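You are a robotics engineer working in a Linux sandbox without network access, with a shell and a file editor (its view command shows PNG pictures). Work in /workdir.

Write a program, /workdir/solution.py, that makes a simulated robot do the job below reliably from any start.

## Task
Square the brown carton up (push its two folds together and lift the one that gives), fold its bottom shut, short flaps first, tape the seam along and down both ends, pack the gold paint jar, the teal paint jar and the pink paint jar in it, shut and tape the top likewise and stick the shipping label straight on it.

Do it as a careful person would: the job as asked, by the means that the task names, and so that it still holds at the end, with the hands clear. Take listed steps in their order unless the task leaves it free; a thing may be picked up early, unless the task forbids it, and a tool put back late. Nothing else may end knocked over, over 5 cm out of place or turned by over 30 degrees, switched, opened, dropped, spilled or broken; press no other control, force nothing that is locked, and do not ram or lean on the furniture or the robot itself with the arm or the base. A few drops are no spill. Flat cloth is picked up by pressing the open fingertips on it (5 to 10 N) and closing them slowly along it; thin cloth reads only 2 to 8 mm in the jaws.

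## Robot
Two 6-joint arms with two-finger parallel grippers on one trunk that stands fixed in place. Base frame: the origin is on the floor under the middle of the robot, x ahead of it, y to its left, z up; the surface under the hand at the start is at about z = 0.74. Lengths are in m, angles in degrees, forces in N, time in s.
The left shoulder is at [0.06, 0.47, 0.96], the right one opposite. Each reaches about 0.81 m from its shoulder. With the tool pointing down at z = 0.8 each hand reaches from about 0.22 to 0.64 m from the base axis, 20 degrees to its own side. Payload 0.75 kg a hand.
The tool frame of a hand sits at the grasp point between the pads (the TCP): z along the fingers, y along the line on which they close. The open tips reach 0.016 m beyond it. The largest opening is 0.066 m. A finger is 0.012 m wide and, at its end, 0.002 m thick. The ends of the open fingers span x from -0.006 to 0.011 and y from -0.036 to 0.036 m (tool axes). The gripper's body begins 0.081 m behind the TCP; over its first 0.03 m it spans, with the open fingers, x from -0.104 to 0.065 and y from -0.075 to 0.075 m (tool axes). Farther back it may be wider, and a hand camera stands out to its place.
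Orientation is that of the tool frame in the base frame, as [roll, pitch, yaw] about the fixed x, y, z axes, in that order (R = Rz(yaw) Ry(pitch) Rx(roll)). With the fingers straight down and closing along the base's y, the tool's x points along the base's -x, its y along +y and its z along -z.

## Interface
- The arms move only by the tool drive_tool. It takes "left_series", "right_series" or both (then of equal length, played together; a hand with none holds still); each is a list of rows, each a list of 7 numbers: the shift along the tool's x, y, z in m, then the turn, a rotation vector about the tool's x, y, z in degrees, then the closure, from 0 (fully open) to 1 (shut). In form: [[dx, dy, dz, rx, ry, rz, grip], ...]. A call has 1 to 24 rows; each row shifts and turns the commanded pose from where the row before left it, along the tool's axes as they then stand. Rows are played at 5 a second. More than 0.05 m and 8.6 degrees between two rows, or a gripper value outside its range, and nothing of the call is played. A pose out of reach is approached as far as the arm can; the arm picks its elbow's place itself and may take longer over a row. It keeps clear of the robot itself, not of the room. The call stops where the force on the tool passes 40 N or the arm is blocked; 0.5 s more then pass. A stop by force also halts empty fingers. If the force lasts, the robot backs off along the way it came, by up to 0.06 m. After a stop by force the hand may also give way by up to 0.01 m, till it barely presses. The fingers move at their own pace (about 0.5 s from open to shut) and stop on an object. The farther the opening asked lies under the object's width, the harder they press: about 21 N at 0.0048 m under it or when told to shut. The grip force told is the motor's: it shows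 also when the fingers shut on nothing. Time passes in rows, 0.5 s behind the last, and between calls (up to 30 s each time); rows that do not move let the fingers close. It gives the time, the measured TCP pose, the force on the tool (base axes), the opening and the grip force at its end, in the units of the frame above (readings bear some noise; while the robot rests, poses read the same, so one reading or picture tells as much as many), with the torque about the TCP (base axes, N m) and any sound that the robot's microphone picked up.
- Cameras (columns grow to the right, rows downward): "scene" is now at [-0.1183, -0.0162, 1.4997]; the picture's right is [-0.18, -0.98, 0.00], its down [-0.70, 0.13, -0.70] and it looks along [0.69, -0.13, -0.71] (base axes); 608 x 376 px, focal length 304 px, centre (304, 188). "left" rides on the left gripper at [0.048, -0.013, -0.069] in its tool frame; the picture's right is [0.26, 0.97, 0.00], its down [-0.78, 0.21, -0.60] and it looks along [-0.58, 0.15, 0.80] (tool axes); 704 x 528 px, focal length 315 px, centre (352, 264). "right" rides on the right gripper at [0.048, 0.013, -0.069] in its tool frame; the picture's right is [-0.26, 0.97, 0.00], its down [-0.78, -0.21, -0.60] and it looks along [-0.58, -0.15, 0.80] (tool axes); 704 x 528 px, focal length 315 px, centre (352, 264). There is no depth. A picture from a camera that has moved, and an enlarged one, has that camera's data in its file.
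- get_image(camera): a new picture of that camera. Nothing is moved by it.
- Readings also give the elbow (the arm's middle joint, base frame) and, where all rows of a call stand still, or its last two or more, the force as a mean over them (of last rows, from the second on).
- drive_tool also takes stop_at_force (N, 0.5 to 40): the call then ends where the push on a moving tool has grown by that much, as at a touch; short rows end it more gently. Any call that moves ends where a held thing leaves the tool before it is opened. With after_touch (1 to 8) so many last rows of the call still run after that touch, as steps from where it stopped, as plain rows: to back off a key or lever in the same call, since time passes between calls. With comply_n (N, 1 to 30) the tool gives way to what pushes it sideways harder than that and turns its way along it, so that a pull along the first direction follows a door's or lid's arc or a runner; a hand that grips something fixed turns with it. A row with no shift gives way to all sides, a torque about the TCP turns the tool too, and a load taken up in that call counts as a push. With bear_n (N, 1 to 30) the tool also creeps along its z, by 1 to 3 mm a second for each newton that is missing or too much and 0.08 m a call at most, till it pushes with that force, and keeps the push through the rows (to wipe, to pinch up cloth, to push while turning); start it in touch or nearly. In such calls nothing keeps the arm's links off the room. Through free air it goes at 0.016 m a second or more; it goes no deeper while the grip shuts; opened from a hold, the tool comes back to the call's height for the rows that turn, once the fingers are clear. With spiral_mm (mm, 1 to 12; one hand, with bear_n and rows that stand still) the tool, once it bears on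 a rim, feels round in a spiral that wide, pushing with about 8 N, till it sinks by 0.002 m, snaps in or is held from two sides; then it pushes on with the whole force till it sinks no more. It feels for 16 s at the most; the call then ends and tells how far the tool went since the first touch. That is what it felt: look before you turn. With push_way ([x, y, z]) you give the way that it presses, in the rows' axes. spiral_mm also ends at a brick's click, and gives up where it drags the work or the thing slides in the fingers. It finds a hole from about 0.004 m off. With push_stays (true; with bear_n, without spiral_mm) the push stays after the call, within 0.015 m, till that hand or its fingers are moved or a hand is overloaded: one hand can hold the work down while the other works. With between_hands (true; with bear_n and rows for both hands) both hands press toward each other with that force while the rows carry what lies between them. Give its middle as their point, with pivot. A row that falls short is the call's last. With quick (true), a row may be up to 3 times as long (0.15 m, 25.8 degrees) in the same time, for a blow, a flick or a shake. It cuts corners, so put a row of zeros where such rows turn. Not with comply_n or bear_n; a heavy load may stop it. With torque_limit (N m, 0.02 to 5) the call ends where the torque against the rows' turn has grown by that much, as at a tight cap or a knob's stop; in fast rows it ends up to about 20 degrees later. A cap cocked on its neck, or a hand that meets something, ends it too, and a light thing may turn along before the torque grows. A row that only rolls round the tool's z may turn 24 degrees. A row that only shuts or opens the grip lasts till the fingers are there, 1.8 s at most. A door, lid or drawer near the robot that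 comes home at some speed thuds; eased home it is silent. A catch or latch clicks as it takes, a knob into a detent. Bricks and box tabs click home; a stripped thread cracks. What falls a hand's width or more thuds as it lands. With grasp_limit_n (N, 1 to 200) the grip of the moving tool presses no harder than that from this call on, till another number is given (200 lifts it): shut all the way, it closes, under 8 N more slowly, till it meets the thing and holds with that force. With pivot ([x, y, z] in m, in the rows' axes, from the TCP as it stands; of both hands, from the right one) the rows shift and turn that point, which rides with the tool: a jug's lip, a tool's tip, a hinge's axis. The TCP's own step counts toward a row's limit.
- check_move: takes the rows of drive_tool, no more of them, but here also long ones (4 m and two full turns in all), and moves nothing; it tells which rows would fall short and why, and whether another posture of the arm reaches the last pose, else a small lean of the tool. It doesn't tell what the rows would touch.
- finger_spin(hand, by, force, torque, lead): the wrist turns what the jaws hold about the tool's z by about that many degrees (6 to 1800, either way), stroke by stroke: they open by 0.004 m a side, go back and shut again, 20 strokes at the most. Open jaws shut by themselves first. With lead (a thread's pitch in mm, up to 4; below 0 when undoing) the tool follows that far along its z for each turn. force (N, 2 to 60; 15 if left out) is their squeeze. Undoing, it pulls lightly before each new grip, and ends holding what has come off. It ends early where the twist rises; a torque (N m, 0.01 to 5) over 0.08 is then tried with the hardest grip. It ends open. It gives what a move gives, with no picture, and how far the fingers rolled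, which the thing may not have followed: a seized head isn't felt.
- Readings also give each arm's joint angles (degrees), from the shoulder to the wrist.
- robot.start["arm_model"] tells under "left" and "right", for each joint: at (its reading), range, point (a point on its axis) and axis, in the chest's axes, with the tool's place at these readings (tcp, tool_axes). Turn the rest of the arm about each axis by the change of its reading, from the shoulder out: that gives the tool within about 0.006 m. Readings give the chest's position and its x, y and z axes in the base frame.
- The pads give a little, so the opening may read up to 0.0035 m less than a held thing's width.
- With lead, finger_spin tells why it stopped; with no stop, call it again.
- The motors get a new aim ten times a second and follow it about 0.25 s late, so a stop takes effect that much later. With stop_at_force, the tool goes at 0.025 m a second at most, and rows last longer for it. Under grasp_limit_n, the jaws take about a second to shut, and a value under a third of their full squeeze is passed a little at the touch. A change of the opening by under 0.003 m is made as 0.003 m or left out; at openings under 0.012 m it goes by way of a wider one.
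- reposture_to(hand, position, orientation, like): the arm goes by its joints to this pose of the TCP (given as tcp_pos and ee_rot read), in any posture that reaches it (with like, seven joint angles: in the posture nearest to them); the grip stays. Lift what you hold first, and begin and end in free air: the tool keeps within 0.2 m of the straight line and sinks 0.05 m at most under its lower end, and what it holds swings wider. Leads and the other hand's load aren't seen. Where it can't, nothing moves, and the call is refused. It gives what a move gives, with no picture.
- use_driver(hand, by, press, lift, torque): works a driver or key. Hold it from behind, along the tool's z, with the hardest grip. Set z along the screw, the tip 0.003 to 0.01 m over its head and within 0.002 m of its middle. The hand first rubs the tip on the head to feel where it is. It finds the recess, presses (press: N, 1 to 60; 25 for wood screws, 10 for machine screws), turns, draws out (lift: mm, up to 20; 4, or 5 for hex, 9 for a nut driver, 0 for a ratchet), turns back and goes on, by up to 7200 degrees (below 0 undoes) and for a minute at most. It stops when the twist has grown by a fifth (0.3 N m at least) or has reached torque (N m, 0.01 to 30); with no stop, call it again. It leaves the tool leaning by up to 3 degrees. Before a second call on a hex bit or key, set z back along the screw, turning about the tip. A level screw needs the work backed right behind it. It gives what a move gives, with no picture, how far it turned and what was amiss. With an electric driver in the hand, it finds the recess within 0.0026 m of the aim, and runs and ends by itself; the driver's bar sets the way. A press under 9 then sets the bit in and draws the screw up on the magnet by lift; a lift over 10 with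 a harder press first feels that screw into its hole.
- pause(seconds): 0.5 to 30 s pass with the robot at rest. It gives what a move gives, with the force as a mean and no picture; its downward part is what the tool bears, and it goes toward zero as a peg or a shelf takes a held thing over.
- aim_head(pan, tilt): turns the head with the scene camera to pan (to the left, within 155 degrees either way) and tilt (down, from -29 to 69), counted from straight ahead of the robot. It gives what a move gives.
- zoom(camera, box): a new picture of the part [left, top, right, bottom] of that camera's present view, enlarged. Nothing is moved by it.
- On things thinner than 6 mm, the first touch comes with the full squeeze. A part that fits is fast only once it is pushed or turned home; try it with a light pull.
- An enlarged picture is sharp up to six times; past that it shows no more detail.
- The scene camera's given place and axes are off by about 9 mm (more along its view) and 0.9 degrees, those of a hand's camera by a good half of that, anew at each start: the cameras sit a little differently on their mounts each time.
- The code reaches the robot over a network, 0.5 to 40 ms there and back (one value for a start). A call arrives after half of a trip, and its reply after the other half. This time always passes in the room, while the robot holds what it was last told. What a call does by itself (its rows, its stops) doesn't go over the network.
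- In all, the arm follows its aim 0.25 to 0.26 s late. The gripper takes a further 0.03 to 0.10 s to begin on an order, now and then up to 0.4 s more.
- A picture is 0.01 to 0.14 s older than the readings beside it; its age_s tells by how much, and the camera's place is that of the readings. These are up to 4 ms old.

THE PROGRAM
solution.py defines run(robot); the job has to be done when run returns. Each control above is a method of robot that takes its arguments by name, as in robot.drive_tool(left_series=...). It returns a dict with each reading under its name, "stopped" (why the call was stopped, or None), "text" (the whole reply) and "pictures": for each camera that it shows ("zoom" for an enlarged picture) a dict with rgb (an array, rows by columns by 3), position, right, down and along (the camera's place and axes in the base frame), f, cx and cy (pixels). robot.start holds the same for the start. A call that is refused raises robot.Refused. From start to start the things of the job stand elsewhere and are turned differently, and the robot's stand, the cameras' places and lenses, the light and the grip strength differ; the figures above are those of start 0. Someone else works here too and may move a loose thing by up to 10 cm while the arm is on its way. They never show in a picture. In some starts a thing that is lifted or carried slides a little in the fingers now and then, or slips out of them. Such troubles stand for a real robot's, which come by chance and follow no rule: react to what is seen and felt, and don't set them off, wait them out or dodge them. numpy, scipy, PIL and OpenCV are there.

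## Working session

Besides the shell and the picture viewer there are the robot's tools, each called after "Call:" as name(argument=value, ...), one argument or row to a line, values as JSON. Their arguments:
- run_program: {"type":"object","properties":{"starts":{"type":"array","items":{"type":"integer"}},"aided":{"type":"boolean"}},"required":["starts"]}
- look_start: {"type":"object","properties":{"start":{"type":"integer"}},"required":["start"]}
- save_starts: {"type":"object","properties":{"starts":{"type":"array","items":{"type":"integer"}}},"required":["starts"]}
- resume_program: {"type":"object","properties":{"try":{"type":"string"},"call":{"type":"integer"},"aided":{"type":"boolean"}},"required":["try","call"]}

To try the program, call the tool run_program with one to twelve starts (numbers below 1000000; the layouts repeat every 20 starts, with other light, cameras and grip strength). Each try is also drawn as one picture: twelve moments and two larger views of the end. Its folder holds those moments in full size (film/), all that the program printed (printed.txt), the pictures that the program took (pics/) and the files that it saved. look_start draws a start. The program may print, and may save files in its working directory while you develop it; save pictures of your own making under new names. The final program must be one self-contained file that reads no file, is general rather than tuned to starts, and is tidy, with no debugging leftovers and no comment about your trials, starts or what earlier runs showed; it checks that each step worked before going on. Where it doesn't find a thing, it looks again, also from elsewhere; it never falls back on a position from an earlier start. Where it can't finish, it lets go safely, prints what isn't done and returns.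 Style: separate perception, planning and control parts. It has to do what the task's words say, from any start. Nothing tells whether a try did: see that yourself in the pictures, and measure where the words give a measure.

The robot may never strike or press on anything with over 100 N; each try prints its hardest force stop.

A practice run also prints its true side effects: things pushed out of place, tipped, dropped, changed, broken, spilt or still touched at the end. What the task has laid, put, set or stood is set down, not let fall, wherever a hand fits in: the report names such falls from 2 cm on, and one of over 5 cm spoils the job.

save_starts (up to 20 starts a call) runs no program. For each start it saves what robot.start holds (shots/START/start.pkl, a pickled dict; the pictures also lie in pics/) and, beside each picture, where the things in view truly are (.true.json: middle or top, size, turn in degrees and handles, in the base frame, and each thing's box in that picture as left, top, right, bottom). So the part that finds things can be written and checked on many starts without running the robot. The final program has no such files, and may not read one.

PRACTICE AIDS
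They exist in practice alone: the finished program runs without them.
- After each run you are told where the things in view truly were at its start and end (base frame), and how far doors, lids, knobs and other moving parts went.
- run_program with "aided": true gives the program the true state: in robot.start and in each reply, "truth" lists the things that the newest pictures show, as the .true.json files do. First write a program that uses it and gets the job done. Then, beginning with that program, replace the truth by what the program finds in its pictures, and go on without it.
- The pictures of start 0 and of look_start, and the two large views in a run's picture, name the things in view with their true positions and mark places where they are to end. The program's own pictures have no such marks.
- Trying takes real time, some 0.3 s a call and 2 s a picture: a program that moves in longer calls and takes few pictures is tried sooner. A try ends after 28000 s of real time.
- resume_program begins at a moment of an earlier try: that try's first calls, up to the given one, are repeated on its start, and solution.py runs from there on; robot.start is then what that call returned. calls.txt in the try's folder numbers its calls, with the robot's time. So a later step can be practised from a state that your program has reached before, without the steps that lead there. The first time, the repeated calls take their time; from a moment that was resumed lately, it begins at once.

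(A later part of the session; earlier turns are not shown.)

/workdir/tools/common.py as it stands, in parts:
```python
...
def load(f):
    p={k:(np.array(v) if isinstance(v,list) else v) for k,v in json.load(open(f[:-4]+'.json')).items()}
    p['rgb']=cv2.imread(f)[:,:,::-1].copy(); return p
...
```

```bash
cd /workdir; cat tools/pt.py | cut -c1-220; cat tools/g2.py | cut -c1-220; sed -n 1,40p tools/study.py | cut -c1-220; python3 - <<'E'
import json,glob
f=sorted(glob.glob('shots/10/pics/*scene*.true.json'))[0]
for t in json.load(open(f)) if isinstance(json.load(open(f)),list) else json.load(open(f))['things']: print(t)
E
```

```text
import pickle,glob,time,sys
for f in ('a_geom','b_things','c_percept'): exec(open(f'/workdir/src/{f}.py').read())
np.set_printoptions(precision=1,suppress=True,linewidth=200)
def surveys():
    for f in sorted(glob.glob('/workdir/runs/086_*/survey.pkl')):
        v=pickle.load(open(f,'rb')); P,T=v['P'],v['T']; M=mount_from([P[a] for a in((-75,62),(75,62))]); g=table_grey(View(P[0,52],M))
        yield f.split('start')[1].split('/')[0],{n:View(p,M,g) for n,p in P.items()},T
def overlay(view,shapes,k=2,gain=1.3,tag=''):
    im=cv2.resize(np.uint8(np.clip(view.picture['rgb'][...,::-1]*gain,0,255)),None,fx=k,fy=k,interpolation=cv2.INTER_CUBIC)
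    for shape,col in zip(shapes,((0,255,0),(255,0,0),(0,0,255),(255,255,0))):
        for part in shape: cv2.polylines(im,[cv2.convexHull(np.int32(((view.pixels(part)+.5)*k-.5)*16))],True,col,1,cv2.LINE_AA,4)
    cv2.putText(im,tag,(4,16),0,.55,(0,255,255),1); return im
def sheet(ims,cols,name='/workdir/v/a.png'):
    h,w=max(i.shape[0] for i in ims),max(i.shape[1] for i in ims); out=np.zeros((h*-(-len(ims)//cols),w*cols,3),np.uint8)
    for n,i in enumerate(ims): out[n//cols*h:n//cols*h+i.shape[0],n%cols*w:n%cols*w+i.shape[1]]=i
    cv2.imwrite(name,out)
from study import *
r=lambda x:round(float(x),2)
for s in map(int,sys.argv[1:]):
    L=layout(s); room=Room(L['fixed']+placed(L['gun'],GUN),L['edge']); flat=L['flat']; t0=time.time()
    goal,along=plan_opening(room,flat); tilts,al=plan_sliding(room,flat,goal); ly=goal.skewed(33.); st,sl=plan_standing(room,ly)
    print(s,L['dx'],L['dy'],flat.place,'->','same' if goal is flat else goal.place,r(along),r(opening_strain(room,goal,along)),'slide',*map(r,tilts.values()),r(al),r(sliding_strain(room,flat,goal,tilts.values(),al)),'sta
from pt import *
exec(open('/workdir/src/d_plan.py').read())
import json
np.set_printoptions(precision=3,suppress=True,linewidth=220)
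def layout(s):
    st=pickle.load(open(f'/workdir/shots/{s}/start.pkl','rb')); p=st['pictures']['scene']; V=View(p); V=View(p,grey=table_grey(V)); T={}
    for f in glob.glob(f'/workdir/shots/{s}/pics/*.true.json'):
        for t in json.load(open(f))['things']: T[t['name']]=t
    dx,dy=np.round(np.array(T['purple t-shirt']['centre'][:2])-(.349,.253),2) if 'purple t-shirt' in T else (0,0)
    t=T['shipping label']; label=Pose(t['centre'],rz(t['yaw']+90))
    if 'carton leaflet' in T: t=T['carton leaflet']; leaf=on_table(*t['centre'][:2],t['yaw']+91.5)@Pose((-.079,0,0))
    else: leaf=find_leaflet(V) or on_table(.556+dx,-.28+dy)
    t=T['brown carton inside']; f=on_table(*t['top'][:2],t['yaw']+90)@(.042,-.075,0); flat=Carton(f[0],f[1],t['yaw']+90,LYING,FLAT_SKEW)
    gun=find_gun(V); 
    if gun is None: print('no gun',s); gun=on_table(.53+dx,-.63+dy,10,.029)
    shirts=[np.array([(.276,.334,0),(.246,.199,0),(.409,.165,0),(.397,.361,0)])+(dx,dy,.79),block((.52+dx,.68+dx),(.19+dy,.35+dy),(.795,))]
    return dict(V=V,T=T,dx=dx,dy=dy,label=label,leaf=leaf,flat=flat,gun=gun,fixed=shirts+placed(label,FEEDER)+placed(leaf,LEAFLET_BULK),edge=.19+dx)
if __name__=='__main__':
  for s in (map(int,sys.argv[1:]) if sys.argv[1:] else range(20)):
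    t0=time.time(); L=layout(s); room=Room(L['fixed']+placed(L['gun'],GUN),L['edge']); free=Room(L['fixed'],L['edge']); f=lambda c:np.round(c.place,3).tolist(); r=lambda x:round(float(x),2)
    goal=plan_opening(room,L['flat']); grip=plan_slide(room,L['flat'],goal); lying=goal.skewed(33.); st,slant=plan_standing(room,lying)
    t1=plan_taping(room,st.but(skew=0.)); u=lying_after(t1); h1=plan_hug(room,u); h2=plan_hug(room,h1); t2=plan_taping(room,h2)
    shut=t2.but(flaps=FLAPS_SHUT); lg,ls=plan_label(Room(L['fixed'][:2]+L['fixed'][3:]+[shut.shape.reshape(-1,3)],L['edge']),L['label'])
    print(s,(L['dx'].item(),L['dy'].item()),'edge',r(find_table_edge(L['V'])),'flat',f(L['flat']),'gun',L['gun'].p[:2],r(L['gun'].yaw),'\n   slide',grip,r(slide_strain(room,L['flat'],goal,grip)),'open',f(goal),r(opening_
      '\n   tape',f(t1),r(taping_strain(room,t1)),'h1',f(h1),r(hug_strain(room,u,h1)),'h2',f(h2),r(hug_strain(room,h1,h2)),r(packing_strain(room,h2)),'tape',f(t2),r(taping_strain(room,t2)),'label',lg,r(ls),round(time.tim
{'name': 'brown carton', 'centre': [0.402, 0.021, 0.742], 'size': [0.22, 0.096, 0.004], 'yaw': -88.0, 'tilt': 0, 'foot_top_z': [0.74, 0.743]}
{'name': 'gold paint jar', 'centre': [0.402, 0.213, 0.772], 'size': [0.048, 0.048, 0.064], 'yaw': -104.0, 'tilt': 0, 'foot_top_z': [0.74, 0.804], 'box': [237, 215, 255, 238]}
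{'name': 'brown carton inside', 'top': [0.36, 0.02, 0.818], 'size': [0.208, 0.138], 'yaw': -88.0}
{'name': 'teal paint jar', 'centre': [0.441, 0.288, 0.772], 'size': [0.048, 0.048, 0.064], 'yaw': -21.0, 'tilt': 0, 'foot_top_z': [0.74, 0.804], 'box': [217, 205, 235, 227]}
{'name': 'pink paint jar', 'centre': [0.544, 0.166, 0.772], 'size': [0.048, 0.048, 0.064], 'yaw': 41.0, 'tilt': 0, 'foot_top_z': [0.74, 0.804], 'box': [259, 184, 274, 205]}
{'name': 'shipping label', 'centre': [0.601, 0.278, 0.815], 'size': [0.076, 0.114, 0.0], 'yaw': -87.0, 'tilt': 0, 'foot_top_z': [0.814, 0.816], 'box': [223, 163, 249, 185]}
{'name': 'brown carton back bottom flap', 'centre': [0.32, -0.131, 0.751], 'handles': [[0.291, -0.168, 0.751]], 'moves': 'turns', 'axis': [0.03, -1.0, 0.0], 'pivot': [0.358, -0.13, 0.751], 'now': 0.0, 'shut_open': [90.0, 0.0], 'box': [320, 246, 393, 269]}
{'name': 'brown carton back wall', 'centre': [0.406, -0.129, 0.751], 'moves': 'turns', 'axis': [-1.0, -0.03, 0.0], 'pivot': [0.409, -0.239, 0.749], 'now': 178.0, 'shut_open': [90.0, 0.0], 'box': [318, 221, 390, 247]}
{'name': 'brown carton front bottom flap', 'centre': [0.316, 0.019, 0.742], 'handles': [[0.285, 0.053, 0.742]], 'moves': 'turns', 'axis': [-0.03, 1.0, 0.0], 'pivot': [0.354, 0.02, 0.742], 'now': 0.0, 'shut_open': [90.0, 0.0], 'box': [269, 247, 342, 270]}
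{'name': 'brown carton left bottom flap', 'centre': [0.319, 0.054, 0.748], 'handles': [[0.29, 0.029, 0.749]], 'moves': 'turns', 'axis': [0.03, -1.0, 0.03], 'pivot': [0.357, 0.055, 0.748], 'now': 0.0, 'shut_open': [90.0, 0.0], 'box': [269, 244, 318, 267]}
{'name': 'brown carton left wall', 'centre': [0.401, 0.056, 0.748], 'moves': 'turns', 'axis': [-1.0, -0.03, 0.0], 'pivot': [0.403, -0.019, 0.749], 'now': 2.0, 'shut_open': [90.0, 0.0], 'box': [270, 222, 318, 245]}
{'name': 'brown carton back top flap', 'centre': [0.492, -0.127, 0.751], 'handles': [[0.522, -0.126, 0.751]], 'moves': 'turns', 'axis': [-0.03, 1.0, 0.0], 'pivot': [0.454, -0.128, 0.751], 'now': 0.0, 'shut_open': [90.0, 0.0], 'box': [318, 204, 383, 222]}
{'name': 'brown carton front top flap', 'centre': [0.488, 0.023, 0.742], 'handles': [[0.518, 0.024, 0.742]], 'moves': 'turns', 'axis': [0.03, -1.0, 0.0], 'pivot': [0.45, 0.022, 0.742], 'now': 0.0, 'shut_open': [90.0, 0.0]}
{'name': 'brown carton left top flap', 'centre': [0.484, 0.058, 0.748], 'handles': [[0.513, 0.059, 0.748]], 'moves': 'turns', 'axis': [-0.03, 1.0, -0.03], 'pivot': [0.445, 0.057, 0.748], 'now': 0.0, 'shut_open': [90.0, 0.0], 'box': [274, 204, 317, 222]}
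{'name': 'purple t-shirt', 'centre': [0.449, 0.453, 0.761], 'corners': [[0.376, 0.534, 0.749], [0.346, 0.399, 0.75], [0.509, 0.365, 0.755], [0.497, 0.561, 0.755]], 'top_z': 0.798, 'own_corners': [[0.406, 0.445, 0.745], [0.392, 0.472, 0.742], [0.435, 0.408, 0.741], [0.392, 0.527, 0.741]], 'lies_open': 0.27, 'neck': [0.488, 0.442, 0.746], 'box': [143, 196, 210, 244]}
{'name': 'label feeder', 'centre': [0.627, 0.279, 0.777], 'size': [0.12, 0.118, 0.075], 'yaw': -87.0, 'tilt': 0, 'foot_top_z': [0.74, 0.815], 'box': [219, 159, 258, 193]}
```

View /workdir/start0/pics/000_scene.png

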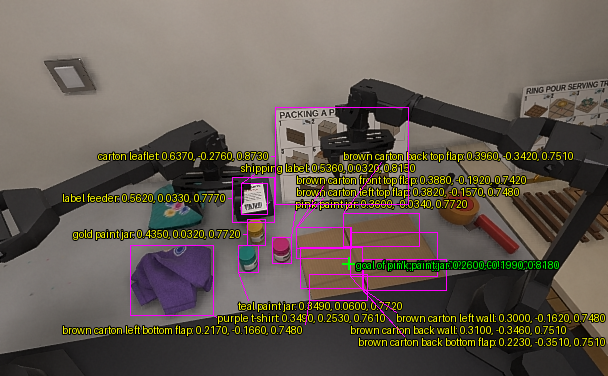

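```bash
cd /workdir; grep -E "RES" runs/034_start10/log.txt | sed -E 's/C\[.*//' | cut -c1-150 | head -24; grep -E ">>" runs/082_start10/log.txt | cut -c1-170 | head -50; tail -12 runs/080_start10/solution.py | cut -c1-300; tail -8 runs/086_start0/solution.py | cut -c1-250
```

```text
   TRUTH RES touch 0.007 L=[0.1114 0.    ] R=[-0.2611  0.0058] dist=0.3725 push=7 bw=178 lw=2 rw=2
   TRUTH RES touch 0.007 L=[0.111  0.0002] R=[-0.2612  0.0067] dist=0.3723 push=8 bw=178 lw=2 rw=2
   TRUTH RES push L=[ 0.1135 -0.0003] R=[-0.258   0.0212] dist=0.3721 push=13 bw=175 lw=5 rw=5
   TRUTH RES push L=[ 0.1144 -0.0003] R=[-0.2565  0.02  ] dist=0.3714 push=17 bw=173 lw=7 rw=7
   TRUTH RES push L=[ 0.115  -0.0001] R=[-0.2556  0.0193] dist=0.3711 push=19 bw=173 lw=7 rw=7
   TRUTH RES push L=[ 0.1151 -0.0002] R=[-0.2552  0.0191] dist=0.3708 push=22 bw=173 lw=7 rw=7
   TRUTH RES arc 23 gain=0.0066 L=[ 0.1152 -0.0001] R=[-0.243   0.0654] dist=0.3642 push=12 bw=155 lw=25 rw=25
   TRUTH RES arc 80 L=[ 0.1149 -0.0001] R=[-0.1388  0.1528] dist=0.2963 push=8 bw=100 lw=80 rw=80
   TRUTH RES slide 0.015 L=[0.114  0.0096] R=[-0.1378  0.1526] dist=0.2897 push=7 bw=98 lw=82 rw=82
   TRUTH RES slide 0.035 L=[0.1106 0.0302] R=[-0.1376  0.1528] dist=0.2769 push=5 bw=92 lw=88 rw=88
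   TRUTH RES slide 0.06 L=[0.1057 0.0549] R=[-0.1373  0.153 ] dist=0.2621 push=7 bw=86 lw=94 rw=94
   TRUTH RES both 92 L=[0.1182 0.0557] R=[-0.1069  0.1528] dist=0.2452 push=10 
   TRUTH RES both 104 L=[0.1293 0.0544] R=[-0.0756  0.1517] dist=0.2269 push=9 
   TRUTH RES both 115 L=[0.1428 0.0514] R=[-0.0525  0.145 ] dist=0.2166 push=13 
   TRUTH RES back from 115 L=[0.0975 0.0594] R=[-0.1471  0.1501] dist=0.2609 push=-7 
   TRUTH RES both 92 L=[0.116  0.0578] R=[-0.1066  0.1527] dist=0.2420 push=8 
   TRUTH RES both 104 L=[0.1278 0.0577] R=[-0.0756  0.1494] dist=0.2231 push=8 
   TRUTH RES both 115 L=[0.14   0.0544] R=[-0.0493  0.141 ] dist=0.2082 push=9 
   TRUTH RES held L=[0.1412 0.0519] R=[-0.0468  0.1399] dist=0.2076 push=1 
   TRUTH RES back from 115 L=[0.0976 0.0596] R=[-0.1474  0.1508] dist=0.2614 push=-7 
   TRUTH RES both 92 L=[0.1164 0.0576] R=[-0.1065  0.1537] dist=0.2427 push=7 
   TRUTH RES both 104 L=[0.1291 0.057 ] R=[-0.0756  0.1493] dist=0.2246 push=8 
   TRUTH RES both 128 L=[0.1506 0.0474] R=[-0.0217  0.1233] dist=0.1882 push=10 
   TRUTH RES back from 128 L=[0.0952 0.0591] R=[-0.1549  0.1477] dist=0.2653 push=-6 
   >> 34 gun in hand: handle off [  31.    9. -114.] pitch -14.7 pry -17.4
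   >> spun gun in hand: handle off [ 297.   26. -172.] pitch 127.4 pry -119.2
   >> grip [-0.2072  0.0359 -0.0088] [-1.  0.  1.]
   >> [  0.15   -0.025 -25.   ] roller [153.  -4. -33.] lean -24 side -1 0.0217 []
   >> [  0.125  -0.025 -25.   ] roller [128.  -5. -33.] lean -24 side -1 0.0217 []
   >> [  0.116  -0.025 -25.   ] roller [128.  -4. -34.] lean -23 side -0 0.0217 []
   >> [  0.11   -0.025 -25.   ] roller [128.  -6. -35.] lean -22 side -1 0.022 []
   >> [  0.104  -0.025 -25.   ] roller [129.  -6. -40.] lean -20 side -1 0.0222 ['rip']
   >> [0.105 0.035 8.   ] roller [105.   4.  34.] lean 8 side 1 0.0217 ['rip']
   >> grip [-0.2041  0.0368 -0.0081] [-2.  2.  2.]
   >> [ 0.1   -0.004  8.   ] roller [95.  1. 13.] lean 7 side -1 0.0217 ['snap', 'rip']
   >> [ 0.045 -0.004  8.   ] roller [43. -3. 13.] lean 7 side -1 0.0217 ['rip', 'rip']
   >> [-0.03  -0.004  8.   ] roller [-35.  -1.  13.] lean 7 side -0 0.0217 ['rip', 'rip']
   >> [-0.095 -0.004  8.   ] roller [-104.    2.   13.] lean 6 side -0 0.0217 ['rip', 'rip']
   >> [-0.125 -0.004 68.   ] roller [-143.   -9.  -15.] lean 64 side -2 0.0217 []
   >> [-0.105  0.    70.     0.   ] roller [-124.   -8.  -16.] lean 66 side -2 0.0217 []
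   >> [-0.095  0.006 72.     0.004] roller [-124.   -5.  -18.] lean 65 side -1 0.0222 []
   >> [-0.085  0.012 74.     0.008] roller [-124.   -4.  -26.] lean 62 side -2 0.0235 ['rip']
   >> [-0.085 -0.008 74.     0.008] roller [-124.   -2.  -45.] lean 62 side -2 0.0235 ['rip']
   >> [-0.16  0.06 15.  ] roller [-192.    3.   55.] lean 8 side 1 0.023 ['snap']
   >> [  0.06   0.12 -10.  ] roller [ 47.   2. 119.] lean -14 side 0 0.0225 []
   >> over place gun in hand: handle off [ 97. 184. 362.] pitch 77.1 pry 7.1
   >> {'name': 'red tape gun', 'centre': [0.497, -0.195, 1.081], 'size': [0.307, 0.125, 0.058], 'yaw': 141.0, 'tilt': 91, 'foot_top_z': [0.917, 1.246], 'handles': [[0.501
   >> {'name': 'red tape gun', 'centre': [0.497, -0.195, 1.081], 'size': [0.307, 0.125, 0.058], 'yaw': 141.0, 'tilt': 91, 'foot_top_z': [0.917, 1.246], 'handles': [[0.501
   >> {'name': 'shipping label', 'centre': [0.601, 0.278, 0.815], 'size': [0.076, 0.114, 0.0], 'yaw': -87.0, 'tilt': 0, 'foot_top_z': [0.814, 0.816]} {'name': 'label feed
    def tell(tag):
        j=d.spy.fresh.get(name+' paint jar'); log('   >>',tag,j and (np.round((U.inverse()@j['centre'])*1000),j['centre'][2],j['tilt']))
    tell('over'); c.move(left=at(spots[0],.84),step=.02); tell('in'); c.move(left=[at(s,.815) for s in spots],step=.006); tell('there'); show(d); d.zoom(U.p,.2)
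    c.move(left=at(spots[-1],.803),step=.004); tell('down'); c.move(left=[closure(.058),at(spots[-1],.84),at(spots[0],.86),at(spots[0],.96)],step=.015); tell('released')
def run(robot):
    d=Dev(robot,'/workdir/runs/079_start10/st_lying.pkl'); c=d.c; real=robot.start['text']
    K=show(d,'start'); x=K.R[:,0]; K2=Pose((.385,.02,.8),axes(UP,x=(0,np.sign(x[1]),0)))
    K2=hug(d,K,K2,centre=(0,0,.008)); park(c,'right'); d.save('upright')
    if not real: return
    pack(d,'pink',1,15,[(0,.036),(0,.053)]); pack(d,'teal',-1,15,[(0,-.036),(0,-.053)]); pack(d,'gold',-1,8,[(.045,0),(.002,0)])
    park(c,'left'); K=show(d,'packed'); U=rim_frame(K,end=1,near=-90); d.zoom(U.p,.2); d.save('packed')
    for n in ('pink','teal','gold'): j=d.spy.T[n+' paint jar']; log('   >>',n,np.round((U.inverse()@j['centre'])*1000),j['tilt'])
    T=d.spy.T
    P['jars']=d.zoom(np.mean([T[n+' paint jar']['centre'] for n in ('gold','teal','pink')],0),.25)
    P['label']=d.zoom(T['shipping label']['centre'],.16)
    P['carton']=d.zoom(np.array(T['brown carton']['centre'])+(0,-.07,0),.3)
    d.aim(-30,52)
    if 'red tape gun' in T: P['gun']=d.zoom(T['red tape gun']['centre'],.25)
    c.call('aim_head',pan=0,tilt=-29); d.pic('scene')
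    pickle.dump(dict(P=P,T=d.spy.T),open('survey.pkl','wb'))
```

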